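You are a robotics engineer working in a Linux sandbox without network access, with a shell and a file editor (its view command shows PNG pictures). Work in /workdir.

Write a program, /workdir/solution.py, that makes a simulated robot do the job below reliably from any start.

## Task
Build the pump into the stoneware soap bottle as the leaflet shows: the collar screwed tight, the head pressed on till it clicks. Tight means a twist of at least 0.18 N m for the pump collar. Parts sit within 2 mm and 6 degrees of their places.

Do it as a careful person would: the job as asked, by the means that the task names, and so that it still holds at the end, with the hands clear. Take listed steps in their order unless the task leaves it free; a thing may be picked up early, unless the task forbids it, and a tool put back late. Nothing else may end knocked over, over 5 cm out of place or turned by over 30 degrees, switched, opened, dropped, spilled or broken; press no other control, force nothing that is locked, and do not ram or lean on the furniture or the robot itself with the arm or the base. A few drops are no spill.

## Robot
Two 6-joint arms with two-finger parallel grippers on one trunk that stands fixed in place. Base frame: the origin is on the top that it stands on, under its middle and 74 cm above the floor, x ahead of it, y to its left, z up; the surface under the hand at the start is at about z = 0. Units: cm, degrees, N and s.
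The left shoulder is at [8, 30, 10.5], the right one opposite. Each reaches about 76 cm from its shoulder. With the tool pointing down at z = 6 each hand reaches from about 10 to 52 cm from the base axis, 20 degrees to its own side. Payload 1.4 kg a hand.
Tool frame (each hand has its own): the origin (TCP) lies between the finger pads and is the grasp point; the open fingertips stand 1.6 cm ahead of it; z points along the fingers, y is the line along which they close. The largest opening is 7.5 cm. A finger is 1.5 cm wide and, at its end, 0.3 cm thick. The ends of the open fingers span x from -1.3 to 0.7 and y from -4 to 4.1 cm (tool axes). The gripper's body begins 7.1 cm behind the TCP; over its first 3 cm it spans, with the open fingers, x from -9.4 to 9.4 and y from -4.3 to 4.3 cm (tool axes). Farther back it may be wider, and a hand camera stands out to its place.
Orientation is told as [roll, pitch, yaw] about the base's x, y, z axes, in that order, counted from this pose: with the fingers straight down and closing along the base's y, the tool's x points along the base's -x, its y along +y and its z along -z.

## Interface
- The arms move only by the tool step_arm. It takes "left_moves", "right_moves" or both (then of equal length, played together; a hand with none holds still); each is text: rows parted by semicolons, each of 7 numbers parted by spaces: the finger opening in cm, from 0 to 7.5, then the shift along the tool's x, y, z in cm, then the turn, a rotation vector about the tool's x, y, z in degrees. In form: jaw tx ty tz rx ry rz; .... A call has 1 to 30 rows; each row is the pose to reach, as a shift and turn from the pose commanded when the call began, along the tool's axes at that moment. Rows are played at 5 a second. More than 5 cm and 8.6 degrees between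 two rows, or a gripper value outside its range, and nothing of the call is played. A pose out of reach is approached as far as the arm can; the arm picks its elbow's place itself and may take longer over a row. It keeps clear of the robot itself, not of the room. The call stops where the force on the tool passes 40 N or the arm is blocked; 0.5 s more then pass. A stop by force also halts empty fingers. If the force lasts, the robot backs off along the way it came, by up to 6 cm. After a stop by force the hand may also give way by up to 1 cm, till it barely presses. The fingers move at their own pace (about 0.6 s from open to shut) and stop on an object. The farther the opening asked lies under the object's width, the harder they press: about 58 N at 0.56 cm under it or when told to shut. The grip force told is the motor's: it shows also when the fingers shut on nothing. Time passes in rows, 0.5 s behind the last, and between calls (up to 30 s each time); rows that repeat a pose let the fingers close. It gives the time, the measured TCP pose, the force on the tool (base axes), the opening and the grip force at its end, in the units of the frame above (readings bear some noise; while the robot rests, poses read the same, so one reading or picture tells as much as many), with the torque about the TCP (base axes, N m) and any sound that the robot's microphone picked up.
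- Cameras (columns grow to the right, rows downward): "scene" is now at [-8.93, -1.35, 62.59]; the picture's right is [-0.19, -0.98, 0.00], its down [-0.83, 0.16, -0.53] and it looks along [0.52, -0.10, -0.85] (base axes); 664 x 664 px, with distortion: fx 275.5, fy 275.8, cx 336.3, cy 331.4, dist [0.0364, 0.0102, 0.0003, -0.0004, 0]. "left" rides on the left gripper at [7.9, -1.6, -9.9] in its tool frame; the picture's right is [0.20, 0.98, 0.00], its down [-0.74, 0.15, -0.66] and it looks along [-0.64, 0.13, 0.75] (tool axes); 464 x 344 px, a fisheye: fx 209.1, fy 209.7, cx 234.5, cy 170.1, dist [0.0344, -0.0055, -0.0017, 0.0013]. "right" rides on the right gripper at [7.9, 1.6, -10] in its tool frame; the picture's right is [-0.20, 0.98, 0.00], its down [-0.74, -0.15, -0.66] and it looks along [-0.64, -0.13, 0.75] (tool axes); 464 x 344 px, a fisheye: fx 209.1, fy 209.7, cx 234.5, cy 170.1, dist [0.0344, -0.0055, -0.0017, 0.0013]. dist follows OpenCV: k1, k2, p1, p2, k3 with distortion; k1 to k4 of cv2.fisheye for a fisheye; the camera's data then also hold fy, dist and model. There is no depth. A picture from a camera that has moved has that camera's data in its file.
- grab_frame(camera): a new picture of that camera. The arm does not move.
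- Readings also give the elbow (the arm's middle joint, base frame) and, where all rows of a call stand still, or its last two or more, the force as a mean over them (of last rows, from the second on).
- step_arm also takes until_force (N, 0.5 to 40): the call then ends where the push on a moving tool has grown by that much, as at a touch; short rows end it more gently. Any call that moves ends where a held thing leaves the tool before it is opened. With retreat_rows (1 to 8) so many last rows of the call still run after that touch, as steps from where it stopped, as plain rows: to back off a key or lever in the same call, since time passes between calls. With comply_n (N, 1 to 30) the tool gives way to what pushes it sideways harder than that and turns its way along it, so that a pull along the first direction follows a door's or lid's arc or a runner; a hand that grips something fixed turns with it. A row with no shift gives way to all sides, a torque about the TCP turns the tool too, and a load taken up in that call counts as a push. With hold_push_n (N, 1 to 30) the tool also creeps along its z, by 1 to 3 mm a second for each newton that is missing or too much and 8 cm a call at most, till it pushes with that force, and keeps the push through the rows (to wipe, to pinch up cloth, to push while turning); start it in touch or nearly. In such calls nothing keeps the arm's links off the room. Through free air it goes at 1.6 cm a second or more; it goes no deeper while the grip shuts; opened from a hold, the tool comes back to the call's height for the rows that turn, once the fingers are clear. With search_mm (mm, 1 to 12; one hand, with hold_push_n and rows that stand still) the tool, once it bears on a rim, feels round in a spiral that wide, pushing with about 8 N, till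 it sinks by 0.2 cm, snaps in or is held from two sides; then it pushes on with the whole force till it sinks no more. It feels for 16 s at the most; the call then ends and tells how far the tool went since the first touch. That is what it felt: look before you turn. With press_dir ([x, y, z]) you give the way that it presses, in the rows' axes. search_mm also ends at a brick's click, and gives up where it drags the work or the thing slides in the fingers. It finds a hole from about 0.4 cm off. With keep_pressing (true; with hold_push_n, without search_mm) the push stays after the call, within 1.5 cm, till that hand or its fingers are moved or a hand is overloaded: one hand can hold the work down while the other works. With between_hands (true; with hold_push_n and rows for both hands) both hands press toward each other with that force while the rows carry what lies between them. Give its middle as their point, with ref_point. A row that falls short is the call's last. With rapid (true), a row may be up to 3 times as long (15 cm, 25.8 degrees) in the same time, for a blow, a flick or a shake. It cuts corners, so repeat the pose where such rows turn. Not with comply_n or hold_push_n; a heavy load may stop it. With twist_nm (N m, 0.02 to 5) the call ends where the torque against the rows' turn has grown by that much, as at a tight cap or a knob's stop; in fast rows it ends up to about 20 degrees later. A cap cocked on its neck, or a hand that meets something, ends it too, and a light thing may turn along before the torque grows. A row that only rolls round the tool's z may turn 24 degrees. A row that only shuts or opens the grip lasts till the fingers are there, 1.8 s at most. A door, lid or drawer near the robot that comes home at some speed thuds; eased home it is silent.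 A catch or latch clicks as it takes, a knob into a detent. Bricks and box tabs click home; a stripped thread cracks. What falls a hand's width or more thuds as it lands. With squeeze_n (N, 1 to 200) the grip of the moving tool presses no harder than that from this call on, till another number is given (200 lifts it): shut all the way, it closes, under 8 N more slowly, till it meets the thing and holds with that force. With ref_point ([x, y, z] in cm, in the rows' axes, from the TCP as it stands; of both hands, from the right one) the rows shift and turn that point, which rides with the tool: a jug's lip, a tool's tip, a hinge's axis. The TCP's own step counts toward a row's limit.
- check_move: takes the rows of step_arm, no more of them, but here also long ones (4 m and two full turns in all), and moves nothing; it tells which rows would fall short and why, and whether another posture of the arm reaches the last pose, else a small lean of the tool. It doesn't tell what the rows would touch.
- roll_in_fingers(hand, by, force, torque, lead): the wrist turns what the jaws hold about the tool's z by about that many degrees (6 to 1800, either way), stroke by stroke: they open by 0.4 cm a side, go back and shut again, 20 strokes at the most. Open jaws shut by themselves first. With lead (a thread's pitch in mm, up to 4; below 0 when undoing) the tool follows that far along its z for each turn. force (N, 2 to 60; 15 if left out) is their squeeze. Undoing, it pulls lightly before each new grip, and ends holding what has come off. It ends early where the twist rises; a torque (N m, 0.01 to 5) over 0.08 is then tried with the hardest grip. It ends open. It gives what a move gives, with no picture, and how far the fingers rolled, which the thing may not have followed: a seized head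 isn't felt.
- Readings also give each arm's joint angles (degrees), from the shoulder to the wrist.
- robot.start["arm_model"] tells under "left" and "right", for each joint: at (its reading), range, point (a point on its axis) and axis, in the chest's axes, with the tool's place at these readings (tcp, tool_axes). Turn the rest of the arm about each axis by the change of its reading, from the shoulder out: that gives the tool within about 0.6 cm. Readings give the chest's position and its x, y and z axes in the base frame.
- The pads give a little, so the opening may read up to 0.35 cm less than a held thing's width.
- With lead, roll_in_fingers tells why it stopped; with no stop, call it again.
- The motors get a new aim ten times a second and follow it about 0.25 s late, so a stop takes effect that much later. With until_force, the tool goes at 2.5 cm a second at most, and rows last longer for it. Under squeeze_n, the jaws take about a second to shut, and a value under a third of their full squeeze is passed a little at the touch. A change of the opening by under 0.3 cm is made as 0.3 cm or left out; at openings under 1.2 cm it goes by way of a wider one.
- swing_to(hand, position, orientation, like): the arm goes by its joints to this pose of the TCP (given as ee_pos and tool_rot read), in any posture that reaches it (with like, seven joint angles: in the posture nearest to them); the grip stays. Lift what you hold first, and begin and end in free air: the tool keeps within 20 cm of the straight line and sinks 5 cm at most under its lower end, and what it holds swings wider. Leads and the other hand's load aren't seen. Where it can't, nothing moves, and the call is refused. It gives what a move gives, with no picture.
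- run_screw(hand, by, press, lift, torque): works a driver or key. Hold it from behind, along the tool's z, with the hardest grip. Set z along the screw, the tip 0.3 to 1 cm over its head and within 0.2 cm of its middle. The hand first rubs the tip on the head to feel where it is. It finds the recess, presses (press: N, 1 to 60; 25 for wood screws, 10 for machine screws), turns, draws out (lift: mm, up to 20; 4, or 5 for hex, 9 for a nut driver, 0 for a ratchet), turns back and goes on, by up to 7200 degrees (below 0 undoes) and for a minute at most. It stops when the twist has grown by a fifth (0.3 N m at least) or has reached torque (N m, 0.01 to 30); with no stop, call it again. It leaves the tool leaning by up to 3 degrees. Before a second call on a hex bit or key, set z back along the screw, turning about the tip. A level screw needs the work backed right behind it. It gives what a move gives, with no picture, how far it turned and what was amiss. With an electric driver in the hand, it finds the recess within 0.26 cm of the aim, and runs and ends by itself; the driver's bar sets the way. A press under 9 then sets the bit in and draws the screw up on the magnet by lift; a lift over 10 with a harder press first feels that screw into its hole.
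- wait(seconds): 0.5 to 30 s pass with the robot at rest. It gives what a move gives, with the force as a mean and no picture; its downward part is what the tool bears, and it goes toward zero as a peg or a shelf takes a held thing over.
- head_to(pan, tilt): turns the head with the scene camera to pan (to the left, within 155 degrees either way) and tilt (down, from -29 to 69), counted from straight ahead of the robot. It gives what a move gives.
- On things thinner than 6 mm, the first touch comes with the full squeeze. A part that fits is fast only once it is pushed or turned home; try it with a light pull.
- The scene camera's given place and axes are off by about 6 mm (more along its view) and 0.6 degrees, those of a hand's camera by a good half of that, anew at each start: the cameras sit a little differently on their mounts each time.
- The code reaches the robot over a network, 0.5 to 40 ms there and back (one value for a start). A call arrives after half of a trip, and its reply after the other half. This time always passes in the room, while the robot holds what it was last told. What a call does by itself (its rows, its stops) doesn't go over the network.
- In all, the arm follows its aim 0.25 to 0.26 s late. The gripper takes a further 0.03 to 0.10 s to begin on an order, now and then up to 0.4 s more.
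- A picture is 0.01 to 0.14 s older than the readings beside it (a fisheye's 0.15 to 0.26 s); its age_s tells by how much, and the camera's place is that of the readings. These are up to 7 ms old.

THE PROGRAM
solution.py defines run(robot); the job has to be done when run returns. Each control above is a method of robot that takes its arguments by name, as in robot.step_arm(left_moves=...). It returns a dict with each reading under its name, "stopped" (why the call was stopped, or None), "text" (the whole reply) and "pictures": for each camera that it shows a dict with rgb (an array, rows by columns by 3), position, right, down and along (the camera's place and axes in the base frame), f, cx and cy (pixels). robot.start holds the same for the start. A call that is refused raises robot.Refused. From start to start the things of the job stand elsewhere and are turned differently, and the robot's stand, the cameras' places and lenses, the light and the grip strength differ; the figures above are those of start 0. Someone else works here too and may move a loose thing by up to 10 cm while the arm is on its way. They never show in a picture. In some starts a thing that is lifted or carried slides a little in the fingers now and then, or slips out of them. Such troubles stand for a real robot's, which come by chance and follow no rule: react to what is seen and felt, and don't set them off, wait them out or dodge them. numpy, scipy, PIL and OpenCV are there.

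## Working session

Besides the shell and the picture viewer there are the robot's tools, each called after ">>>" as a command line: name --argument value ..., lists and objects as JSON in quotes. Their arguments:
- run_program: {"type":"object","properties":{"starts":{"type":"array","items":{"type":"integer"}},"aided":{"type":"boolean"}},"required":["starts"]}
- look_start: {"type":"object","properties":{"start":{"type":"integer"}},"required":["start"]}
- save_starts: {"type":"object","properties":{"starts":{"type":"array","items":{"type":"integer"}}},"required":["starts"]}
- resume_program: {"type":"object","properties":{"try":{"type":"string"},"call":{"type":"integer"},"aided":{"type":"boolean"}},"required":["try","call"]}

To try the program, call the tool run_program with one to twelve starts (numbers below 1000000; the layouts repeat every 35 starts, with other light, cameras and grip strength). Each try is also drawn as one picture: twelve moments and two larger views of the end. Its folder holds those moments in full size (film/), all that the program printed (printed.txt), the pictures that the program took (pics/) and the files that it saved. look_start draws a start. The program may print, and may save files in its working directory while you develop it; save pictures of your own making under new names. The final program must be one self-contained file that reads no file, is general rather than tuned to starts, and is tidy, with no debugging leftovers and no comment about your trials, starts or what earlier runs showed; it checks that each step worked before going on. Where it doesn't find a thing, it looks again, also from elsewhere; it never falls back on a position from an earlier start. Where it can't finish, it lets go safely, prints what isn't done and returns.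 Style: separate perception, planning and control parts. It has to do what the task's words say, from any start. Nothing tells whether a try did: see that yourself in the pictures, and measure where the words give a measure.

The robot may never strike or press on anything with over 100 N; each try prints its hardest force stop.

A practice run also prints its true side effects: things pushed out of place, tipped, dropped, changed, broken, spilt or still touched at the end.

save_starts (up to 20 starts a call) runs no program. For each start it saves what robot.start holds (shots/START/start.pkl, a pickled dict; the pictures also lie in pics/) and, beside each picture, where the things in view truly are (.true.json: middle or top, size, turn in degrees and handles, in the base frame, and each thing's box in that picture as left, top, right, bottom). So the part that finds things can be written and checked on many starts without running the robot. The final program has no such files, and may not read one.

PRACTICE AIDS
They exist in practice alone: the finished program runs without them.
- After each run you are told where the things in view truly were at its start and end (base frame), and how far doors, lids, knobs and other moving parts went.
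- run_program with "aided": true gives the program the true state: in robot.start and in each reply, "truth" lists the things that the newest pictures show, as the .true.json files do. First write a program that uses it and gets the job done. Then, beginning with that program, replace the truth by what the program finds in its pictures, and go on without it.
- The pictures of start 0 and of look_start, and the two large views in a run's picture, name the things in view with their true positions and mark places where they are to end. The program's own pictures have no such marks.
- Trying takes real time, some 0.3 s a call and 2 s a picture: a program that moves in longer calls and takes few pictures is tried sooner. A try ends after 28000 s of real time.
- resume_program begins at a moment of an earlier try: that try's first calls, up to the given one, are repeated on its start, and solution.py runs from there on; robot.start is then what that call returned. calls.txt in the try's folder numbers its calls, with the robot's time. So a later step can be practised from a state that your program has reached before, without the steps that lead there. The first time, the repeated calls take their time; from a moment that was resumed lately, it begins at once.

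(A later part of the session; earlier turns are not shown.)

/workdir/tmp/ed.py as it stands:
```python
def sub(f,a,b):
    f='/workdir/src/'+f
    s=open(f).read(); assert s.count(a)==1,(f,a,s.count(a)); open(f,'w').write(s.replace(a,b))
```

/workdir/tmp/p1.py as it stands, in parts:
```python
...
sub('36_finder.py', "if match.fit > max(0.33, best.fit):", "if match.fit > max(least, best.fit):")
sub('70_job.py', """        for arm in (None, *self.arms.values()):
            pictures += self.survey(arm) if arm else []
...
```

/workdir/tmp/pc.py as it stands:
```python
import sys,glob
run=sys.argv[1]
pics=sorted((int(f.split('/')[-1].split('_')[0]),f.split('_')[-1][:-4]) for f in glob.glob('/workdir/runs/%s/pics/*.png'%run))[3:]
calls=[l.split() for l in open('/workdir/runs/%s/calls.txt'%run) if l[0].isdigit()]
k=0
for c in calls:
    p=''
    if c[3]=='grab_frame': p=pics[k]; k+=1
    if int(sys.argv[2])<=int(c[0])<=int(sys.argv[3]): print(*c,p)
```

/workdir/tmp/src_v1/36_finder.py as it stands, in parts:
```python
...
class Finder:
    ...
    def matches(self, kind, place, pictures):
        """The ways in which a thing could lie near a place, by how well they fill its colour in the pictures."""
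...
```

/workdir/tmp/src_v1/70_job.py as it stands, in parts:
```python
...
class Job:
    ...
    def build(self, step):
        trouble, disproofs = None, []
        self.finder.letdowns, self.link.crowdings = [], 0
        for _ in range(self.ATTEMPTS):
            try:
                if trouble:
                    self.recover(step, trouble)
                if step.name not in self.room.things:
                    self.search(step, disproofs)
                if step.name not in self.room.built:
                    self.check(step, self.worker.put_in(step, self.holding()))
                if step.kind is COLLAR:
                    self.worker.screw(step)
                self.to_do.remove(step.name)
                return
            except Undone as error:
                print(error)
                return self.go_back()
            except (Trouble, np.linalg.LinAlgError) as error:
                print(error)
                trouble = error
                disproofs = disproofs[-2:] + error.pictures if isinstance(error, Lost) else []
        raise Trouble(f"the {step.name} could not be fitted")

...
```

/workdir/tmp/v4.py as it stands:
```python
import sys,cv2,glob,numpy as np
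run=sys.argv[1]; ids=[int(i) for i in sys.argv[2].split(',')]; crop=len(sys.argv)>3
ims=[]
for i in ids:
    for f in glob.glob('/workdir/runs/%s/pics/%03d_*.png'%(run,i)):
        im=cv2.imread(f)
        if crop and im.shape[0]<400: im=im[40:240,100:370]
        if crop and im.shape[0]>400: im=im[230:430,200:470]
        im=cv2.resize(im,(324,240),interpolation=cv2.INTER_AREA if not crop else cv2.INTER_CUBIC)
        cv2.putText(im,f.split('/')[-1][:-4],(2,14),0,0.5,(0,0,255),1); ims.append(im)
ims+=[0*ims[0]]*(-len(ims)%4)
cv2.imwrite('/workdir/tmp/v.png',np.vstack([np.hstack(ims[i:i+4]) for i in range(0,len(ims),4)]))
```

>>> run_program --starts '[3000,3001,3002,3003,3004,3005,3006,3007]'

```text
start 3000: the program ran to its end; ended at 980 s after 620 calls; force stops 0; side effects: none; picture: runs/056_start3000/film.png
truly, at the start (base frame, cm): stoneware bottle middle [34.6, 4.0, 6.4], turned -89.0 degrees; neck gasket middle [28.0, 11.5, 2.3], turned -89.0 degrees; pump barrel middle [26.5, 2.8, 2.2], turned -91.0 degrees; valve ball middle [27.7, -4.0, 2.9], turned -89.0 degrees; pump spring middle [43.6, -0.1, 2.3], turned -73.0 degrees; pump piston middle [38.8, 12.5, 3.0], turned -150.0 degrees; pump collar middle [46.7, 7.6, 2.7], turned -85.0 degrees; pump head middle [35.5, -17.2, 1.1], turned 111.0 degrees; blue work board middle [33.6, 4.0, 2.4], turned -89.0 degrees; soap pump leaflet middle [63.5, 8.3, 13.3], turned -89.0 degrees; salts carton middle [54.5, 60.5, 1.0], turned -175.0 degrees; nail brush middle [66.0, 60.5, 1.1], turned 170.0 degrees; lavender soap middle [54.0, 68.5, 1.1], turned 175.0 degrees
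truly, at the end (base frame, cm): stoneware bottle middle [34.5, 4.1, 6.4], turned -91.0 degrees; pump piston middle [34.5, 4.1, 13.4], turned -122.0 degrees; pump collar middle [34.5, 4.1, 11.9], turned -111.0 degrees; pump head middle [36.1, 3.9, 15.3], turned 79.0 degrees; blue work board middle [33.6, 4.0, 2.4], turned -89.0 degrees; upper deck middle [18.5, 70.0, 1.0], turned -90.0 degrees; salts carton middle [54.5, 60.5, 1.0], turned -175.0 degrees; soap pump leaflet middle [63.5, 8.3, 13.3], turned -89.0 degrees
The pump is built.

start 3001: the program ran to its end; ended at 1089 s after 682 calls; force stops 0; side effects: none; picture: runs/056_start3001/film.png
truly, at the start (base frame, cm): stoneware bottle middle [35.7, 4.3, 6.4], turned -89.0 degrees; neck gasket middle [22.3, 8.5, 2.3], turned -92.0 degrees; pump barrel middle [38.6, 12.1, 2.2], turned 133.0 degrees; valve ball middle [21.4, -7.0, 2.9], turned -92.0 degrees; pump spring middle [41.1, 0.9, 2.3], turned -61.0 degrees; pump piston middle [30.2, -6.5, 3.0], turned -171.0 degrees; pump collar middle [14.6, -9.7, 2.7], turned -56.0 degrees; pump head middle [18.3, -0.3, 2.3], turned -45.0 degrees; blue work board middle [27.6, 0.8, 2.4], turned -92.0 degrees; salts carton middle [49.5, 60.5, 1.0], turned -175.0 degrees; soap pump leaflet middle [60.5, 0.3, 13.3], turned -94.0 degrees; nail brush middle [61.0, 60.5, 1.1], turned 170.0 degrees; lavender soap middle [49.0, 68.5, 1.1], turned 175.0 degrees
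truly, at the end (base frame, cm): stoneware bottle middle [35.7, 4.2, 6.4], turned -91.0 degrees; pump piston middle [35.7, 4.2, 13.4], turned 161.0 degrees; pump collar middle [35.7, 4.2, 11.9], turned -38.0 degrees; pump head middle [34.2, 4.2, 15.3], turned -90.0 degrees; blue work board middle [27.6, 0.8, 2.4], turned -92.0 degrees; salts carton middle [49.5, 60.5, 1.0], turned -175.0 degrees; upper deck middle [13.5, 70.0, 1.0], turned -90.0 degrees
The pump is built.

start 3002: the program ran to its end; ended at 906 s after 575 calls; force stops 0; side effects: none; picture: runs/056_start3002/film.png
truly, at the start (base frame, cm): stoneware bottle middle [38.2, -10.7, 6.4], turned 167.0 degrees; neck gasket middle [26.3, -2.5, 2.3], turned -93.0 degrees; pump barrel middle [20.1, -4.3, 2.3], turned 57.0 degrees; valve ball middle [25.0, -18.0, 2.9], turned -93.0 degrees; pump spring middle [40.8, -1.7, 2.3], turned -131.0 degrees; pump piston middle [31.5, -9.9, 3.0], turned 24.0 degrees; pump collar middle [21.0, 7.2, 2.7], turned -20.0 degrees; pump head middle [29.7, -26.8, 2.3], turned 3.0 degrees; soap pump leaflet middle [61.4, -18.3, 13.3], turned -91.0 degrees; blue work board middle [31.4, -10.3, 2.4], turned -93.0 degrees; salts carton middle [54.5, 45.5, 1.0], turned -175.0 degrees; lavender soap middle [54.0, 53.5, 1.1], turned 175.0 degrees; gift box leaflet middle [35.1, 60.0, 13.3], turned 90.0 degrees; upper deck middle [18.5, 55.0, 1.0], turned -90.0 degrees; balm tin middle [65.5, 53.5, 1.0], turned 90.0 degrees; boat funnel middle [9.5, 48.5, 2.2], turned -90.0 degrees
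truly, at the end (base frame, cm): stoneware bottle middle [38.4, -10.7, 6.4], turned 164.0 degrees; pump piston middle [38.4, -10.7, 13.4], turned 157.0 degrees; pump collar middle [38.4, -10.7, 11.9], turned -40.0 degrees; pump head middle [37.1, -11.6, 15.4], turned -57.0 degrees; blue work board middle [31.4, -10.3, 2.4], turned -93.0 degrees; upper deck middle [18.5, 55.0, 1.0], turned -90.0 degrees; gift box leaflet middle [35.1, 60.0, 13.3], turned 90.0 degrees; salts carton middle [54.5, 45.5, 1.0], turned -175.0 degrees; soap pump leaflet middle [61.4, -18.3, 13.3], turned -91.0 degrees; lavender soap middle [54.0, 53.5, 1.1], turned 175.0 degrees
The pump is built.

start 3003: the program ran to its end; ended at 1068 s after 691 calls; force stops 0; side effects: none; picture: runs/056_start3003/film.png
truly, at the start (base frame, cm): stoneware bottle middle [37.7, 3.6, 6.4], turned -97.0 degrees; neck gasket middle [27.1, 11.5, 2.3], turned -83.0 degrees; pump barrel middle [25.4, 25.7, 1.5], turned 66.0 degrees; valve ball middle [28.5, -4.0, 2.9], turned -83.0 degrees; pump spring middle [16.9, 16.8, 1.1], turned 67.0 degrees; pump piston middle [31.2, -1.3, 3.0], turned 147.0 degrees; pump collar middle [46.4, 10.9, 2.7], turned 174.0 degrees; pump head middle [38.6, -8.6, 2.3], turned 123.0 degrees; blue work board middle [33.5, 4.7, 2.4], turned -83.0 degrees; soap pump leaflet middle [62.4, 4.9, 13.3], turned -94.0 degrees; salts carton middle [54.5, 60.5, 1.0], turned -175.0 degrees; nail brush middle [66.0, 60.5, 1.1], turned 170.0 degrees; lavender soap middle [54.0, 68.5, 1.1], turned 175.0 degrees
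truly, at the end (base frame, cm): stoneware bottle middle [37.5, 4.0, 6.4], turned -100.0 degrees; pump piston middle [37.5, 4.0, 13.4], turned -162.0 degrees; pump collar middle [37.5, 4.0, 11.9], turned -156.0 degrees; pump head middle [39.0, 3.5, 15.3], turned 75.0 degrees; blue work board middle [33.5, 4.7, 2.4], turned -83.0 degrees; upper deck middle [18.5, 70.0, 1.0], turned -90.0 degrees; soap pump leaflet middle [62.4, 4.9, 13.3], turned -94.0 degrees; salts carton middle [54.5, 60.5, 1.0], turned -175.0 degrees
The pump is built.

start 3004: the program ran to its end; ended at 435 s after 222 calls; force stops 0; side effects: none; picture: runs/056_start3004/film.png
truly, at the start (base frame, cm): stoneware bottle middle [39.1, 3.8, 6.4], turned -115.0 degrees; neck gasket middle [27.4, 16.8, 2.3], turned -93.0 degrees; pump barrel middle [41.5, 17.7, 2.2], turned -73.0 degrees; pump spring middle [43.2, 12.4, 2.3], turned 132.0 degrees; pump piston middle [31.3, -0.3, 3.0], turned 87.0 degrees; pump collar middle [32.1, -7.4, 2.7], turned 178.0 degrees; pump head middle [20.7, 8.6, 2.3], turned -164.0 degrees; blue work board middle [32.4, 9.0, 2.4], turned -93.0 degrees; soap pump leaflet middle [63.3, -0.1, 13.3], turned -102.0 degrees; salts carton middle [54.5, 65.5, 1.0], turned -175.0 degrees
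truly, at the end (base frame, cm): stoneware bottle middle [39.1, 3.8, 6.4], turned -115.0 degrees; neck gasket middle [27.7, 16.6, 2.2], turned -93.0 degrees; pump barrel middle [47.4, 0.3, 1.5], turned -120.0 degrees; valve ball middle [26.0, 1.3, 2.9], turned -93.0 degrees; pump spring middle [43.2, 12.4, 2.3], turned 132.0 degrees; pump piston middle [31.3, -0.3, 3.0], turned 87.0 degrees; pump collar middle [32.1, -7.4, 2.7], turned 178.0 degrees; pump head middle [20.7, 8.6, 2.3], turned -164.0 degrees; blue work board middle [32.4, 9.0, 2.4], turned -93.0 degrees; boat funnel middle [9.5, 68.5, 2.2], turned -90.0 degrees
the gasket has slipped out of the fingers
the gasket is not to be seen in its place
the gasket is not where it was seen
list index out of range
Not done: gasket, barrel, ball, spring, piston, collar, head

start 3005: the program ran to its end; ended at 1111 s after 654 calls; force stops 0; side effects: none; picture: runs/056_start3005/film.png
truly, at the start (base frame, cm): stoneware bottle middle [38.3, -6.2, 6.4], turned -131.0 degrees; neck gasket middle [27.1, -0.2, 2.3], turned -89.0 degrees; pump barrel middle [21.4, 2.1, 2.4], turned -98.0 degrees; valve ball middle [26.8, -15.6, 2.9], turned -89.0 degrees; pump spring middle [30.2, 10.6, 2.3], turned -31.0 degrees; pump piston middle [31.6, -2.6, 3.0], turned 175.0 degrees; pump collar middle [45.8, -5.4, 2.7], turned -169.0 degrees; pump head middle [22.2, -16.6, 2.3], turned 11.0 degrees; blue work board middle [32.7, -7.5, 2.4], turned -89.0 degrees; salts carton middle [54.5, 55.5, 1.0], turned -175.0 degrees; soap pump leaflet middle [63.9, -6.9, 13.3], turned -92.0 degrees; lavender soap middle [54.0, 63.5, 1.1], turned 175.0 degrees; nail brush middle [66.0, 55.5, 1.1],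 turned 170.0 degrees; gift box leaflet middle [35.1, 70.0, 13.3], turned 90.0 degrees; upper deck middle [18.5, 65.0, 1.0], turned -90.0 degrees; balm tin middle [65.5, 63.5, 1.0], turned 90.0 degrees
truly, at the end (base frame, cm): stoneware bottle middle [38.2, -5.9, 6.4], turned -137.0 degrees; pump piston middle [38.2, -5.9, 13.4], turned 163.0 degrees; pump collar middle [38.2, -5.9, 11.9], turned 169.0 degrees; pump head middle [36.7, -5.8, 15.3], turned -92.0 degrees; blue work board middle [32.7, -7.5, 2.4], turned -89.0 degrees; upper deck middle [18.5, 65.0, 1.0], turned -90.0 degrees; gift box leaflet middle [35.1, 70.0, 13.3], turned 90.0 degrees; salts carton middle [54.5, 55.5, 1.0], turned -175.0 degrees
the head has slipped out of the fingers
The pump is built.

start 3006: the program ran to its end; ended at 1096 s after 694 calls; force stops 0; side effects: none; picture: runs/056_start3006/film.png
truly, at the start (base frame, cm): stoneware bottle middle [40.4, -8.0, 6.4], turned -15.0 degrees; neck gasket middle [27.5, 4.5, 2.3], turned -90.0 degrees; pump barrel middle [26.3, 17.8, 1.5], turned -118.0 degrees; valve ball middle [27.0, -11.0, 2.9], turned -90.0 degrees; pump spring middle [42.5, 18.2, 1.1], turned 114.0 degrees; pump piston middle [33.6, -10.0, 3.0], turned 128.0 degrees; pump collar middle [20.4, -8.0, 2.7], turned 120.0 degrees; pump head middle [13.7, -18.8, 1.1], turned 31.0 degrees; blue work board middle [33.0, -3.0, 2.4], turned -90.0 degrees; salts carton middle [54.5, 55.5, 1.0], turned -175.0 degrees; soap pump leaflet middle [62.4, -1.2, 13.3], turned -89.0 degrees; lavender soap middle [54.0, 63.5, 1.1], turned 175.0 degrees; nail brush middle [66.0, 55.5, 1.1], turned 170.0 degrees; gift box leaflet middle [35.1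, 70.0, 13.3], turned 90.0 degrees; upper deck middle [18.5, 65.0, 1.0], turned -90.0 degrees; balm tin middle [65.5, 63.5, 1.0], turned 90.0 degrees
truly, at the end (base frame, cm): stoneware bottle middle [40.6, -7.9, 6.4], turned -17.0 degrees; pump piston middle [40.6, -7.9, 13.4], turned 93.0 degrees; pump collar middle [40.6, -7.9, 11.9], turned 88.0 degrees; pump head middle [39.9, -9.3, 15.4], turned -25.0 degrees; blue work board middle [33.0, -3.0, 2.4], turned -90.0 degrees; upper deck middle [18.5, 65.0, 1.0], turned -90.0 degrees; salts carton middle [54.5, 55.5, 1.0], turned -175.0 degrees; gift box leaflet middle [35.1, 70.0, 13.3], turned 90.0 degrees
the hands have not come together
the hands have not come together
The pump is built.

start 3007: the program ran to its end; ended at 932 s after 606 calls; force stops 0; side effects: none; picture: runs/056_start3007/film.png
truly, at the start (base frame, cm): stoneware bottle middle [31.1, -7.8, 6.4], turned 15.0 degrees; neck gasket middle [22.9, -1.7, 2.3], turned -89.0 degrees; pump barrel middle [24.4, 10.2, 2.2], turned 59.0 degrees; valve ball middle [22.6, -17.2, 2.9], turned -89.0 degrees; pump spring middle [12.7, 2.1, 1.1], turned -113.0 degrees; pump piston middle [24.7, -7.8, 3.0], turned 104.0 degrees; pump collar middle [42.0, -7.2, 2.7], turned 151.0 degrees; pump head middle [30.1, -21.3, 2.3], turned -23.0 degrees; salts carton middle [49.5, 50.5, 1.0], turned -175.0 degrees; blue work board middle [28.5, -9.1, 2.4], turned -89.0 degrees; soap pump leaflet middle [59.9, -10.1, 13.3], turned -97.0 degrees; nail brush middle [61.0, 50.5, 1.1], turned 170.0 degrees; lavender soap middle [49.0, 58.5, 1.1], turned 175.0 degrees; gift box leaflet middle [30.1, 65.0, 13.3], turned 90.0 degrees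; balm tin middle [60.5, 58.5, 1.0], turned 90.0 degrees; upper deck middle [13.5, 60.0, 1.0], turned -90.0 degrees
truly, at the end (base frame, cm): stoneware bottle middle [30.8, -7.8, 6.4], turned 13.0 degrees; pump piston middle [30.8, -7.8, 13.4], turned 161.0 degrees; pump collar middle [30.8, -7.8, 11.9], turned -157.0 degrees; pump head middle [29.7, -8.9, 15.4], turned -45.0 degrees; blue work board middle [28.5, -9.1, 2.4], turned -89.0 degrees; salts carton middle [49.5, 50.5, 1.0], turned -175.0 degrees; gift box leaflet middle [30.1, 65.0, 13.3], turned 90.0 degrees; boat funnel middle [4.5, 53.5, 2.2], turned -90.0 degrees; upper deck middle [13.5, 60.0, 1.0], turned -90.0 degrees; lavender soap middle [49.0, 58.5, 1.1], turned 175.0 degrees; soap pump leaflet middle [59.9, -10.1, 13.3], turned -97.0 degrees; nail brush middle [61.0, 50.5, 1.1], turned 170.0 degrees
The pump is built.
```

View /workdir/runs/056_start3004/film.png

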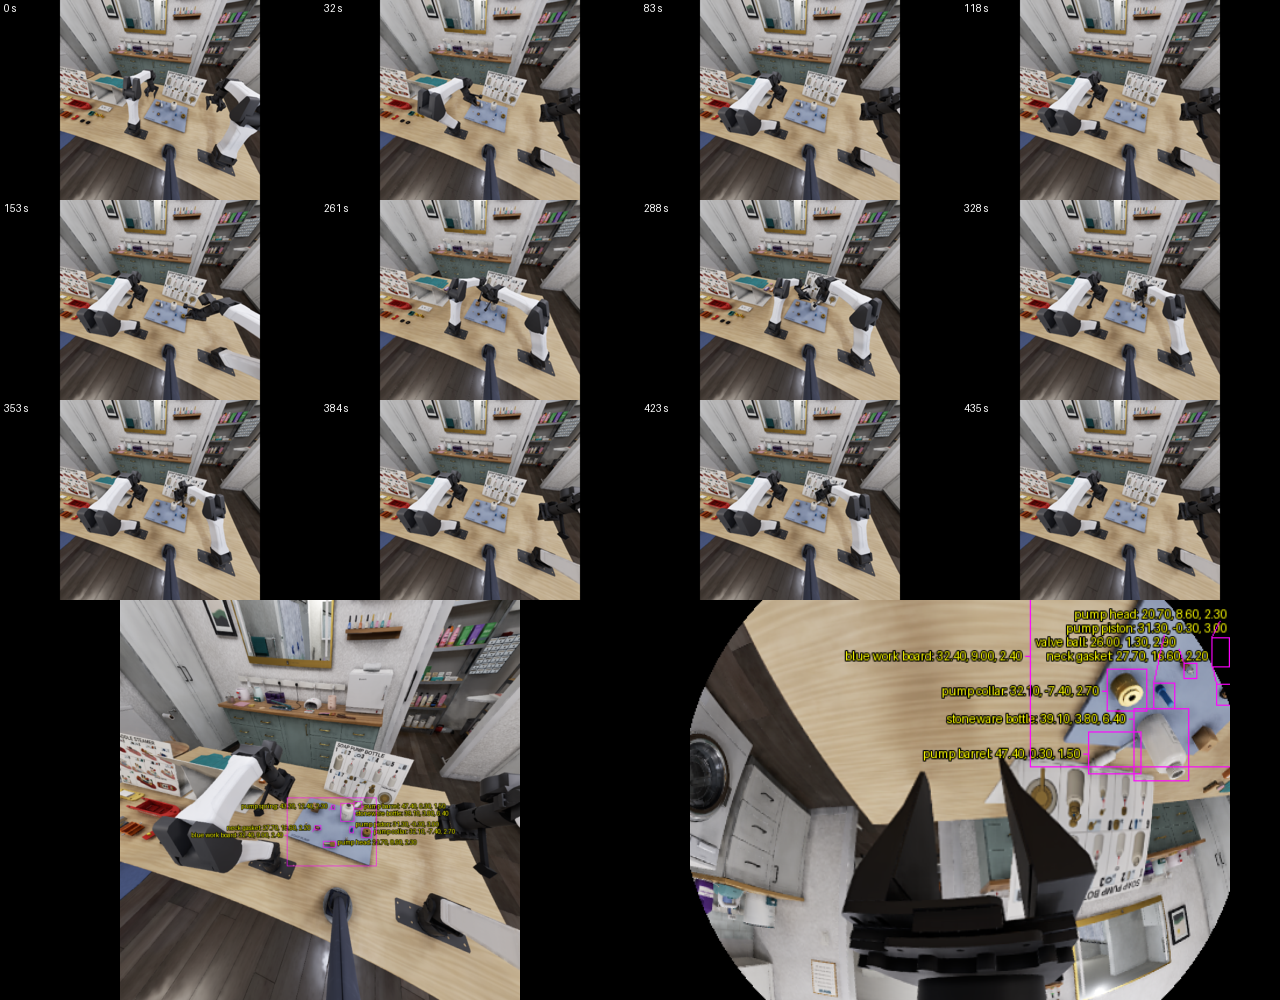

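```bash
cd /workdir; python3 tmp/pc.py 056_start3004 30 222 | awk '{printf "%s %s %s%s%s | ", $1,$2,substr($4,1,5),$5,$6} END{print ""}' | sed "s/'//g" | fold -w 220; sed -n 244,480p src/36_finder.py
```

```text
30 51.8 grab_(35,right) | 31 51.9 grab_(36,scene) | 32 59.5 step_ | 33 62.1 step_ | 34 62.1 grab_(40,right) | 35 62.2 grab_(41,scene) | 36 69.0 step_ | 37 71.9 step_ | 38 71.9 grab_(45,scene) | 39 83.4 grab_(46,scene) | 
40 86.5 step_ | 41 86.5 grab_(48,left) | 42 91.7 step_ | 43 91.7 grab_(51,scene) | 44 95.0 step_ | 45 95.0 grab_(53,left) | 46 96.6 step_ | 47 97.7 step_ | 48 98.8 step_ | 49 100.3 step_ | 50 101.9 step_ | 51 103.0 step_
 | 52 105.9 step_ | 53 107.6 step_ | 54 108.9 step_ | 55 110.4 step_ | 56 111.8 step_ | 57 111.8 grab_(68,scene) | 58 112.6 swing | 59 115.6 step_ | 60 115.6 grab_(71,scene) | 61 118.1 grab_(72,scene) | 62 121.8 step_ | 
63 121.8 grab_(74,left) | 64 121.9 grab_(75,scene) | 65 124.6 step_ | 66 124.6 grab_(77,left) | 67 124.7 grab_(78,scene) | 68 127.5 step_ | 69 127.5 grab_(80,left) | 70 127.6 grab_(81,scene) | 71 134.3 step_ | 72 135.2 s
tep_ | 73 137.9 grab_(85,scene) | 74 138.8 swing | 75 144.4 step_ | 76 144.4 grab_(88,right) | 77 144.5 grab_(89,scene) | 78 149.8 step_ | 79 149.8 grab_(91,right) | 80 149.9 grab_(92,scene) | 81 153.4 step_ | 82 153.4 g
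rab_(94,right) | 83 153.4 grab_(95,scene) | 84 159.7 step_ | 85 161.9 grab_(97,scene) | 86 166.0 step_ | 87 166.0 grab_(99,left) | 88 167.4 grab_(100,scene) | 89 171.9 step_ | 90 171.9 grab_(102,left) | 91 177.2 grab_(10
3,scene) | 92 181.2 step_ | 93 182.3 step_ | 94 182.3 grab_(106,scene) | 95 189.1 step_ | 96 189.1 grab_(108,right) | 97 197.4 step_ | 98 197.4 grab_(111,scene) | 99 199.2 step_ | 100 199.2 grab_(113,right) | 101 200.7 s
tep_ | 102 202.2 step_ | 103 203.3 step_ | 104 204.4 step_ | 105 205.6 step_ | 106 207.1 step_ | 107 208.2 step_ | 108 209.3 step_ | 109 210.4 step_ | 110 213.6 step_ | 111 215.3 step_ | 112 216.8 step_ | 113 218.2 grab_
(127,scene) | 114 225.3 step_ | 115 227.4 step_ | 116 227.4 grab_(130,scene) | 117 231.7 step_ | 118 233.0 step_ | 119 233.0 grab_(133,left) | 120 233.1 grab_(134,scene) | 121 239.8 step_ | 122 241.3 step_ | 123 242.3 wa
it | 124 242.3 grab_(138,left) | 125 242.4 grab_(139,right) | 126 247.8 step_ | 127 248.8 wait | 128 248.8 grab_(143,left) | 129 248.9 grab_(144,right) | 130 250.7 step_ | 131 251.7 wait | 132 251.7 grab_(147,left) | 133
 251.7 grab_(148,right) | 134 254.3 step_ | 135 255.4 step_ | 136 256.5 step_ | 137 257.7 step_ | 138 259.2 step_ | 139 260.9 step_ | 140 261.9 wait | 141 261.9 grab_(157,left) | 142 262.0 grab_(158,right) | 143 264.7 st
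ep_ | 144 266.8 step_ | 145 267.8 wait | 146 267.9 grab_(162,left) | 147 267.9 grab_(163,right) | 148 273.7 grab_(164,scene) | 149 276.3 step_ | 150 276.3 grab_(166,left) | 151 276.6 grab_(167,scene) | 152 278.7 step_ | 
153 278.7 grab_(169,right) | 154 284.3 grab_(170,scene) | 155 288.2 step_ | 156 288.2 grab_(172,left) | 157 288.4 grab_(173,scene) | 158 294.8 step_ | 159 294.8 grab_(175,right) | 160 301.2 step_ | 161 302.6 step_ | 162 
302.6 grab_(178,scene) | 163 307.5 step_ | 164 307.5 grab_(180,scene) | 165 312.8 step_ | 166 312.8 grab_(182,scene) | 167 314.1 grab_(183,scene) | 168 318.8 step_ | 169 318.8 grab_(185,right) | 170 319.8 grab_(186,scene
) | 171 324.2 step_ | 172 324.2 grab_(188,right) | 173 327.9 grab_(189,scene) | 174 331.8 step_ | 175 331.8 grab_(191,left) | 176 331.8 grab_(192,scene) | 177 335.7 step_ | 178 335.7 grab_(194,left) | 179 335.8 grab_(195
,scene) | 180 342.4 step_ | 181 344.6 step_ | 182 344.6 grab_(198,left) | 183 344.6 grab_(199,scene) | 184 350.5 step_ | 185 353.4 grab_(201,scene) | 186 360.2 step_ | 187 361.3 step_ | 188 361.3 grab_(204,right) | 189 3
61.4 grab_(205,scene) | 190 366.9 step_ | 191 366.9 grab_(207,right) | 192 367.0 grab_(208,scene) | 193 374.5 step_ | 194 376.8 step_ | 195 376.8 grab_(211,right) | 196 376.9 grab_(212,scene) | 197 381.6 step_ | 198 384.
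3 grab_(214,scene) | 199 389.6 step_ | 200 389.6 grab_(216,right) | 201 390.8 grab_(217,scene) | 202 396.6 step_ | 203 396.6 grab_(219,right) | 204 400.4 step_ | 205 400.4 grab_(221,scene) | 206 406.1 step_ | 207 406.1 g
rab_(223,right) | 208 407.7 step_ | 209 409.0 step_ | 210 409.0 grab_(226,scene) | 211 414.9 step_ | 212 414.9 grab_(228,scene) | 213 416.2 grab_(229,scene) | 214 421.4 step_ | 215 421.4 grab_(231,right) | 216 422.6 grab
_(232,scene) | 217 426.4 step_ | 218 426.4 grab_(234,right) | 219 428.0 step_ | 220 429.3 step_ | 221 429.3 grab_(237,scene) | 222 435.0 step_ | 

    def matches(self, kind, place, pictures):
        """The ways in which a thing could lie near a place, by how well they fill its colour in the pictures."""
        middle = np.r_[place[:2], self.room.floor(place) + (5 if kind is BOTTLE else 1)]
        windows = [Window(self.backdrop(picture), kind, middle) for picture in pictures]
        tilts, seeds = LOOKS[kind].tilts, []
        for tilt, yaw, spin in itertools.product(tilts, range(0, 360, 30), (90, 270)):
            lying = 0 < tilt < 180
            if kind is HEAD and (lying or spin == 90) or spin == 90 and (lying or yaw < 60):
                seeds.append((0, rot_z(yaw) @ rot_y(tilt) @ rot_z(spin), middle[:2]))
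        for scatter, keep in zip((1, 0.8, 0.7, 0.6, 0.5, 0.35, 0.25, 0.15, 0.1), (36, 24, 16, 12, 9, 7, 5, 5, 5)):
            noise = self.random.normal(size=(len(seeds), max(16, 150 // len(seeds)), 5)) * scatter
            noise *= self.random.uniform(size=noise.shape) < 0.7
            noise[:, 0] = 0
            twists = noise[..., :3].reshape(-1, 3) * [1, 1, 1.3] * (len(tilts) > 1) * min(14, 35 / kind.radius)
            _, turns, places = (np.repeat(column, noise.shape[1], 0) for column in zip(*seeds))
            turns = Rotation.from_rotvec(twists, degrees=True).as_matrix() @ turns
            places = places + noise[..., 3:].reshape(-1, 2) * (0.5 + kind.radius / 8)
            points, origins, toppling = self._resting(kind, turns, places)
            scores = sum(window.scores(points, origins, turns) for window in windows)
            unlikely = 0.25 * np.tanh(2 * toppling) + (kind is GASKET) * (turns[:, 2, 2] < 0.75)
            scores = (scores - np.abs(scores) * unlikely).reshape(noise.shape[:2])
            best = scores.argmax(1) + np.arange(len(seeds)) * noise.shape[1]
            best = best[np.argsort(-scores.max(1))]
            best = best[np.argsort(repeats(kind, turns[best]), kind="stable")][:keep]
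            seeds = [(scores.flat[i], turns[i], places[i]) for i in best]
        return [Match(scores.flat[i], self._fit(windows, points[i]), pose(origins[i], turns[i])) for i in best]

    @staticmethod
    def _fit(windows, points):
        found, wrong, whole = sum(window.overlap(points) for window in windows)
        return found / (found + wrong + 0.15 * whole)

    def _credit(self, points):
        """Less than 1 near places that have been a letdown."""
        return 0.75 ** sum(np.linalg.norm((points - place)[..., :2], axis=-1) < 1.8 for place in self.letdowns)

    def _places(self, kind, pictures, near):
        """The likeliest places for a thing, anywhere or near one point, each with the pictures that show it best."""
        spacing = 0.8 if kind is BOTTLE else 0.35
        points = Backdrop.grid(self.room, spacing, {BOTTLE: 4.5, GASKET: 0.2}.get(kind, 0.8))
        total, weights = np.zeros((2, *points.shape[:2]))
        shares = []
        for picture in pictures:
            evidence = self.backdrop(picture).evidence(points.reshape(-1, 3), kind).reshape(total.shape)
            sharp = picture.focal[0] * picture.eye[2] / ((points - picture.eye) ** 2).sum(-1)
            total += evidence * sharp
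            weights += np.abs(evidence) * sharp
            shares.append(cv2.blur(np.abs(evidence) * sharp, (7, 7)))
        mean = np.maximum(total / (weights + 1.5), 0).astype(np.float32)
        mean = cv2.GaussianBlur(mean, (0, 0), min(kind.radius / 2.2, 2.2 if kind is BOTTLE else 1.5) / spacing)
        if near is None:
            mean *= self._credit(points)
        else:
            mean *= np.linalg.norm((points - near)[..., :2], axis=-1) < kind.radius + 0.8
        for _ in range(3 if near is None else 1):
            peak = np.unravel_index(mean.argmax(), mean.shape)
            if mean[peak] < 0.03:
                return
            best = np.argsort([-share[peak] for share in shares])[:3]
            yield points[peak], [pictures[i] for i in best if shares[i][peak] > 0.5]
            mean[np.linalg.norm((points - points[peak])[..., :2], axis=-1) < max(2, kind.radius)] = 0

    def newcomers(self, kind, picture, earlier):
        """The places where something has turned up since an earlier picture of the same view, the plainest first."""
        points = Backdrop.grid(self.room, 0.2, 0.4)
        now, before = (tone(each.sample(picture.project(points))).astype(np.float32) for each in (picture, earlier))
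        known = self.backdrop(picture).behind(points.reshape(-1, 3), kind)[2].reshape(points.shape[:2])
        known &= earlier.sees(points)
        signs = np.minimum(standing_out(now), standing_out(now - before))
        signs = cv2.GaussianBlur(np.clip(signs - 0.06, 0, 0.3) * known, (0, 0), 2.5) * self._credit(points) ** 3
        for _ in range(4):
            peak = np.unravel_index(signs.argmax(), signs.shape)
            note("newcomer", kind.name, points[peak], signs[peak])
            if signs[peak] > 0.025:
                yield points[peak]
            signs[np.linalg.norm((points - points[peak])[..., :2], axis=-1) < 3.5] = 0

    def find(self, kind, pictures, least=0.33, near=None):
        """Looks for a thing in these pictures; tells whether a match at least so good was found."""
        best = Match(0, 0, None)
        rival = {COLLAR: HEAD, HEAD: COLLAR}.get(kind)
        for place, views in self._places(kind, pictures, near):
            match = self.matches(kind, place, views)[0] if views else best
            match = match._replace(fit=match.fit * (self._credit(place) if near is None else 1))
            if match.fit > max(least, best.fit) and (rival is None or rival.name in self.room.things
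                                                     or self.matches(rival, place, views)[0].score < match.score):
                best = match
            if best.fit > 0.6:
                break
        note("found", kind.name, best)
        if best.pose is not None:
            self.room.things.setdefault(kind.name, Thing(kind, best.pose)).pose = best.pose
        return best.pose is not None

    def _skin(self, thing):
        return apply(thing.pose, self.skins[thing.kind]).astype(np.float32)

    def fill(self, thing, pictures):
        """How much of a thing's silhouette has its colour, and how much of it was seen at all."""
        points = self._skin(thing)
        windows = [Window(self.backdrop(picture), thing.kind, points.mean(0)) for picture in pictures]
        evidence = np.concatenate([window.evidence[window.silhouettes(points[None])[0] > 0] for window in windows])
        return np.maximum(evidence, 0).sum() / (np.abs(evidence).sum() + 1), np.abs(evidence).mean()

    @staticmethod
    def _glitters(ball, picture):
        """Whether the ball's place has the speckled grey of mirroring steel."""
        tones = tone(picture.sample(picture.project(facing_grid(picture, ball.position, [1, 0.1, 0], 6))))
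        speckle = np.abs(tones[..., 2] - cv2.GaussianBlur(tones[..., 2], (0, 0), 2.5))
        return np.median(speckle) > 0.04 and np.percentile(tones[..., 0], 15) > -0.22

    def is_there(self, thing, picture):
        fill, seen = self.fill(thing, [picture])
        note("fill", thing.kind.name, fill, seen)
        if fill > 0.4 or seen < 0.25:
            return True
        return self._glitters(thing, picture) if thing.kind is BALL else thing.support > 0.6

    def _hover(self, kind, at):
        """How far a thing would be over the board or the table."""
        shell = apply(at, kind.shell)
        return (shell[:, 2] - self.room.floor(shell)).min()

    def is_perched(self, thing):
        return self._hover(thing.kind, thing.pose) > 0.6

    def _ground(self, thing):
        """Has a thing rest on what is under it, squarely if it nearly does; sets its covariance for a fit."""
        kind, middle = thing.kind, apply(thing.pose, thing.kind.middle)
        lying = kind in (SPRING, COLLAR) and abs(thing.axis[2]) < 0.7
        axis = thing.axis * ([1, 1, 0] if lying else UP)
        square = turned(thing.pose, rot_between(thing.axis, axis), middle)
        square = shifted(square, -UP * self._hover(kind, square))
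        foot = apply(square, kind.shell)
        foot = foot[foot[:, 2] < foot[:, 2].min() + 0.05]
        if (angle_between(thing.axis, axis) < (25 if kind in (SPRING, PISTON) else 7)
                and np.mean(foot[:, 2] - self.room.floor(foot) < 0.06) > 0.6):
            thing.pose, doubt = square, spread([0.15, 0.15, 0.03], [0.7, 0.7, 5])
        else:
            thing.pose = shifted(thing.pose, -UP * self._hover(kind, thing.pose))
            doubt = spread([0.15, 0.15, 0.08], min(6, 14 / kind.radius))
        lever = np.hstack([np.eye(6, 3), twists_about(np.eye(3), middle[None], thing.position)])
        thing.cov = lever @ doubt @ lever.T

    def _outlined(self, thing, at, pictures):
        """A copy of a thing, fitted to its edges from this pose; and from some beside it, if it lies at a slant."""
        trials, middle = [], apply(at, thing.kind.middle)
        for way in (0 * UP, *CIRCLE[::6]):
            trial = Thing(thing.kind, turned(at, rot(8 * way), middle))
            views = [copy.copy(picture) for picture in pictures]
            for reaches in ((5, 3, 2), (3, 2))[:2 * (thing.kind is not BALL)]:
                self._ground(trial)
                fit([trial], views, reaches, self.room.obstacles([thing]))
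            trials.append(trial)
            if not is_outlined(thing.kind) or abs(trial.axis[2]) > 0.999 or trial.support > 0.7:
                break
        return max(trials, key=lambda trial: trial.support)

    def confirm(self, thing, pictures):
        """Finds out from close pictures how exactly a thing lies. Tells whether that is beyond
        doubt; None if the thing is not there."""
        if self.is_perched(thing):
            thing.cov = spread([0.15, 0.15, 0.04], 1.5)
            return thing.carrier is not None or self.refine(thing, pictures[-1]) or None
        matches = self.matches(thing.kind, self._skin(thing).mean(0), pictures)
        if matches[0].fit < 0.3:
            return None
        tried = []
        for match, repeated in zip(matches, repeats(thing.kind, np.array([match.pose[:3, :3] for match in matches]))):
            if repeated or match.score < 0.8 * matches[0].score:
                continue
            trial = self._outlined(thing, match.pose, pictures)
            tried.append((3 * match.score / matches[0].score + trial.support, trial))
            note("rival", thing.kind.name, match, trial)
        tried.sort(key=lambda pair: -pair[0])
        thing.pose = tried[0][1].pose
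        self._ground(thing)
        standing = abs(thing.axis[2]) > 0.999
        if thing.kind is not BALL:
            self.eyes.measure([thing], pictures, (3, 2, 2))
        clear = len(tried) == 1 or tried[0][0] > tried[1][0] + 0.2 / len(pictures)
        doubtful = thing.kind is BALL or thing.kind in (COLLAR, HEAD) and thing.support < 0.5
        return clear and len(pictures) > int(not standing) + int(doubtful)

    def refine(self, thing, picture):
        """A last look at a thing whose pose is known well; tells whether it is still there."""
        if thing.kind is not BALL:
            thing.cov = thing.cov + spread(0.04, 0.3)
            self.eyes.measure([thing], [picture], (4, 3, 2))
        return self.is_there(thing, picture)

    def is_inside(self, kind, picture):
        """Whether a picture from above shows the ball or the spring in the barrel. The empty throat
        is black; the ball shows grey inside a black ring, which the spring then covers."""
        bottle = self.room.things["bottle"].pose

        def brightness(middle, radius, share=50):
            pixels = picture.project(apply(bottle, middle + radius * CIRCLE))
            return np.percentile(picture.sample(pixels).mean(-1), share)

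        core = brightness(UP * 7.6, 0.25)
        ring = min(brightness(np.array([x, y, 7.6]), radius, 65) for radius in (0.58, 0.63, 0.68)
                   for x, y in itertools.product(np.arange(-0.2, 0.21, 0.05), repeat=2))
        note("inside", kind, ring / core, core / brightness(UP * 11.79, 0.95))
        return core > 0.15 * brightness(UP * 11.79, 0.95) if kind is BALL else ring > core

    def lodged_spring(self, picture):
        """The pose of a spring that leans out of the barrel and so darkens its rim, seen from above; or None."""
        mouth = apply(self.room.things["barrel"].pose, UP * 10.79)
        rim = picture.sample(picture.project(mouth + 0.95 * CIRCLE)).mean(-1)
        dark = (rim < 0.7 * np.median(rim)) & picture.sees(mouth + 0.95 * CIRCLE, 0.03)
        lean = unit(dark @ CIRCLE)
        return pose(mouth - 0.12 * UP - 0.36 * lean, rot_between(UP, UP + 0.87 * lean)) if dark.sum() > 2 else None

    def askew(self, part, upright, mouth, pictures):
        """The pose of a part that has tipped about a mouth from this upright pose, and stuck there; or None.
        A gasket may also hang on the rim, with its foot on the bottle's shoulder."""
        best = None
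        guesses = [turned(upright, rot(way * tilt), mouth) for tilt in (15, 30, 45) for way in CIRCLE[::3]]
        if part.kind is GASKET:
            guesses += [pose(mouth + 1.1 * way - 0.26 * UP, rot_between(UP, UP + 2 * way)) for way in CIRCLE[::2]]
        for guess in guesses:
            trial = Thing(part.kind, guess, spread(0.25, 7))
            fit([trial], [copy.copy(picture) for picture in pictures], (10, 4, 2), self.room.obstacles([part]))
            if trial.points > 60 and (best is None or trial.support > best.support):
                best = trial
        note("askew", best and best.support)
        return best.pose if best and best.support > 0.55 else None

    def _outlined_bottle(self, picture, doubt, reaches):
        """A copy of the bottle, fitted to its edges in a picture."""
        bottle = self.room.things["bottle"]
        standing = pose([*bottle.position[:2], self.room.floor(bottle.position)])
        trial = Thing(BOTTLE, standing, spread([doubt, doubt, 0.01], 0.1))
        fit([trial], [copy.copy(picture)], reaches, self.room.obstacles([bottle]))
        trial.support *= trial.points > 25
```

```bash
cd /workdir && python3 tmp/v4.py 056_start3004 48,53,74,77,99,102,108,113,138,139,162,163
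```

```text
(no output)
```

View /workdir/tmp/v.png

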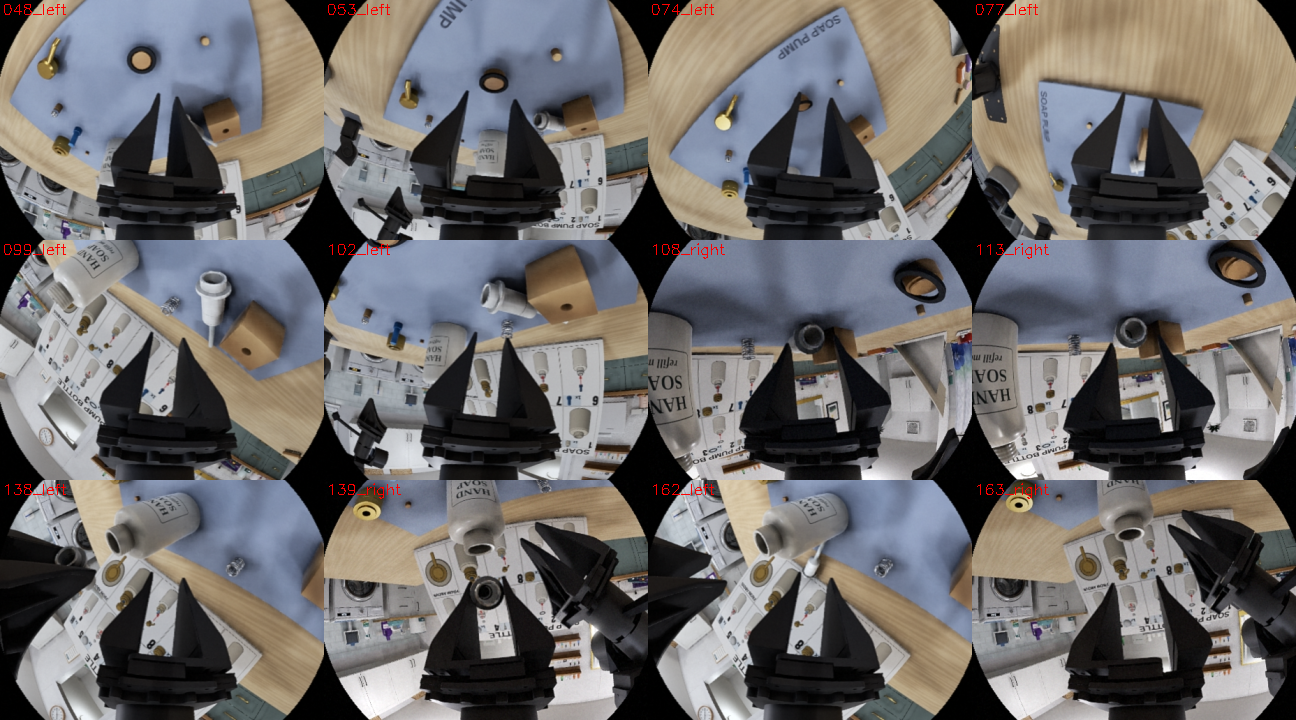

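```bash
cd /workdir && cat > tmp/e3.py <<'E'
import sys; sys.path.insert(0,'tmp')
from ed import sub
sub('36_finder.py','''        if matches[0].fit < 0.3:
''','''        if matches[0].fit < 0.3 or matches[0].score <= 0:
''')
sub('70_job.py','''            except (Trouble, np.linalg.LinAlgError) as error:
''','''            except (Trouble, LookupError, ValueError) as error:  # a fit or a plan may also come to nothing
''')
E
python3 tmp/e3.py; sh dev/build.sh dev/harness.py; sed -n 1,100p dev/harness.py; sed -n 128,170p dev/harness.py
```

```text
import pickle, time, traceback, os, io
np.set_printoptions(precision=2, suppress=True, linewidth=220)
NAMES = {'bottle': 'stoneware bottle', 'gasket': 'neck gasket', 'barrel': 'pump barrel', 'ball': 'valve ball', 'spring': 'pump spring',
         'piston': 'pump piston', 'collar': 'pump collar', 'head': 'pump head'}
KINDS = {k.name: k for k in (BOTTLE, GASKET, BARREL, BALL, SPRING, PISTON, COLLAR, HEAD)}
class Dev:
    truth = {}; shots = []; calls = 0; tag = None; t0 = time.time(); time = 0; worker = job = None; pictures = []; trace = []; fits = []; reply = None
_log = open('log.txt', 'w')
def log(*a): print('[%d %.0fs]' % (Dev.calls, Dev.time), *a, file=_log, flush=True)
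_call = Link.call
def call(self, name, **kw):
    r = _call(self, name, **kw)
    if r is None: log('REFUSED', name, {k: v for k, v in kw.items() if 'moves' not in k}); return r
    Dev.calls += 1; Dev.time = r.get('time_s', Dev.time); Dev.reply = r
    for t in r.get('truth', []): Dev.truth[t['name']] = dict(t, call=Dev.calls)
    odd = [l for l in r['text'].split('\n') if l and not l.startswith(('time_s', 'left', 'right', 'chest', 'head pan', 'stops so far')) or 'reach' in l]
    if name != 'grab_frame':
        if r['stopped'] or odd: log('NOTE', name, r['stopped'], odd)
        Dev.trace.append((Dev.calls, name, {h: (a.command, a.reading, a.force, a.moment, a.gap) for h, a in self.arms.items()}))
    return r
Link.call = call
_develop = Eyes.develop
def develop(self, camera, data):
    p = _develop(self, camera, data)
    p.index = len(Dev.shots); Dev.pictures = Dev.pictures[-30:] + [p]
    Dev.shots.append(dict(camera=camera, data={k: v for k, v in data.items() if k != 'rgb'}, png=cv2.imencode('.png', data['rgb'][..., ::-1])[1], pose=p.pose, cov=p.cov, tag=Dev.tag, call=Dev.calls,
        arms={h: dict(base=a.base, angles=a.angles, gap=a.gap, reading=a.reading, lag=a.lag, mount=a.calibration.mount, held=a.held and a.held.kind.name, grasp=a.held and a.held.seat) for h, a in self.arms.items()},
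        truth=dict(Dev.truth), board=self.room.board.pose, things={n: t.pose for n, t in self.room.things.items()}, built=list(self.room.built), support=self.room.board.support * self.room.board.points))
    return p
Eyes.develop = develop
def dump():
    pickle.dump(Dev.shots, open('shots.pkl', 'wb')); pickle.dump(dict(trace=Dev.trace, fits=Dev.fits), open('trace.pkl', 'wb'))
    log('real %.0f s cpu %.0f s, %d calls, %d pictures' % (time.time() - Dev.t0, time.process_time(), Dev.calls, len(Dev.shots)))
def to_world(room):
    B = Dev.truth['blue work board']
    return room.board.pose @ inverse(pose([*B['centre'][:2], 0], rot_z(B['yaw'] + 90)))
def true_centre(room, name): return apply(to_world(room), Dev.truth[NAMES[name]]['centre'])
def rel(name):
    """true centre of a part relative to the bottle's foot"""
    if NAMES[name] not in Dev.truth: return ''
    T, B = Dev.truth[NAMES[name]], Dev.truth[NAMES['bottle']]
    return 'TRUE %s origin %s tilt %s yaw %s (call %d) bottle %s tilt %s yaw %s' % (name, np.array(T['centre']) - B['centre'] + [0, 0, 5.2 - KINDS[name].middle[2]], T['tilt'], T['yaw'], T.get('call', 0), B['centre'], B['tilt'], B['yaw'])
def err(t):
    W = Dev.worker
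    if NAMES.get(t.kind.name) not in Dev.truth or 'blue work board' not in Dev.truth: return ''
    T = Dev.truth[NAMES[t.kind.name]]
    return 'err %s%s' % (apply(t.pose, t.kind.middle) - true_centre(Dev.job.room, t.kind.name), ' T%.0f' % T['tilt'] if T['tilt'] > 1 else '')
def note(what, *a):
    if what == 'measured':
        things, pictures = a
        Dev.fits.append(dict(things=[(t.kind.name, t.pose, t.cov) for t in things], pictures=[(p.index, p.pose) for p in pictures]))
        log('  measured #%d pics' % (len(Dev.fits) - 1), [p.index for p in pictures], *['| %s %.2f/%d t%.1f %s' % (t.kind.name, t.support, t.points, angle_between(t.axis, UP), err(t)) for t in things])
    elif what in ('before grip', 'gripped', 'lifted'):
        step, arm, tool = a
        log(what, step.name, 'pad off', apply(arm.tool, PAD) - apply(tool, PAD), 'gap', arm.gap, 'q', arm.angles.round(0), 'lag', arm.lag)
    elif what == 'gate':
        step, arm, goal, off = a
        log(what, step.name, 'off', off, 'turn', difference(arm.tool, goal)[3:], 'gap', arm.gap, rel(step.name))
    elif what in ('dipped', 'stroke'):
        step, arm, *rest = a
        log(what, step.name, np.array(rest), 'lag', arm.lag, rel(step.name))
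    elif what == 'way':
        step, way = a
        log('WAY', step.name, 'cost %.1f' % way.cost, way.hand, 'spare' if way.pinch is step.spare else 'spout' if way.pinch is SPOUT_PINCH else step.pinches.index(way.pinch), 'lean %.0f' % angle_between(way.hold[:3, 2], -UP), 'open', way.opening, 'cpu %.0f' % time.process_time())
    elif what == 'found':
        name, m = a
        log('found', name, *(['NONE'] if m.pose is None else ['fit %.2f at' % m.fit, m.pose[:3, 3], 't%.0f' % angle_between(m.pose[:3, 2], UP), err(Thing(KINDS[name], m.pose))]))
    elif what == 'rival':
        name, m, t = a
        log('  rival', name, 'score %.2f fit %.2f t%.0f -> t%.0f support %.2f' % (m.score, m.fit, angle_between(m.pose[:3, 2], UP), angle_between(t.axis, UP), t.support))
    elif what == 'seat':
        log('SEAT', a[0].name, np.array(a[1:]), rel(a[0].name))
    elif what == 'inside':
        log('inside', a[0].name, 'pic', len(Dev.shots) - 1, np.array(a[1:]), rel(a[0].name))
    elif what == 'tighten':
        turn, twist, other, arm, holder, start = a
        log('  tighten turn %.1f twist %.3f holder %.3f' % (turn, twist, other), 'read %.1f' % -difference(arm.tool, start)[5], 'F', arm.force, holder.force, 'M', arm.moment, holder.moment)
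    elif what == 'tightening':
        log('TIGHTENING', a[0], a[1][:3, 3], a[1][:3, 2])
    else: log(what, *[round(x, 2) if isinstance(x, float) else x for x in a])
_print = print
def print(*a, **k):
    _print(*a, **k)
    if 'file' not in k: log('SAYS', *a)
_build = Job.build
def build(self, step):
    Dev.tag = step.name; Dev.worker = self.worker; checkpoint(step.name); _build(self, step)
Job.build = build
_screw = Screwer.screw
def screw(self, step):
    Dev.tag = 'screw'; checkpoint('screw'); _screw(self, step)
Screwer.screw = screw
_tighten = Screwer.tighten
def tighten(self, step):
    Dev.tag = 'tighten'; checkpoint('tighten'); return _tighten(self, step)
Screwer.tighten = tighten
_survey = Job.survey
def survey(self, arm):
        if isinstance(o, type) or callable(o) and hasattr(o, '__code__'):
            if globals().get(o.__name__) is o: return 'global:' + o.__name__
def checkpoint(name):
    f = io.BytesIO(); _P(f).dump((Dev.job, Dev.truth, Dev.calls, Dev.time)); open('state_%d.pkl' % Dev.calls, 'wb').write(f.getvalue()); log('CHECKPOINT', name, Dev.calls)
def restore(robot, path):
    class U(pickle.Unpickler):
        def persistent_load(s, i): return robot if i == 'robot' else None if i == 'none' else SHARED[int(i[7:])] if i.startswith('shared:') else KINDS[i[5:]] if i.startswith('kind:') else globals()[i[7:]]
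    Dev.job, Dev.truth, Dev.calls, Dev.time = U(open(path, 'rb')).load(); Dev.worker = Dev.job.worker; Dev.job.finder.latest = {}
    log('restored', Dev.time, robot.start.get('time_s'))
    return Dev.job
```

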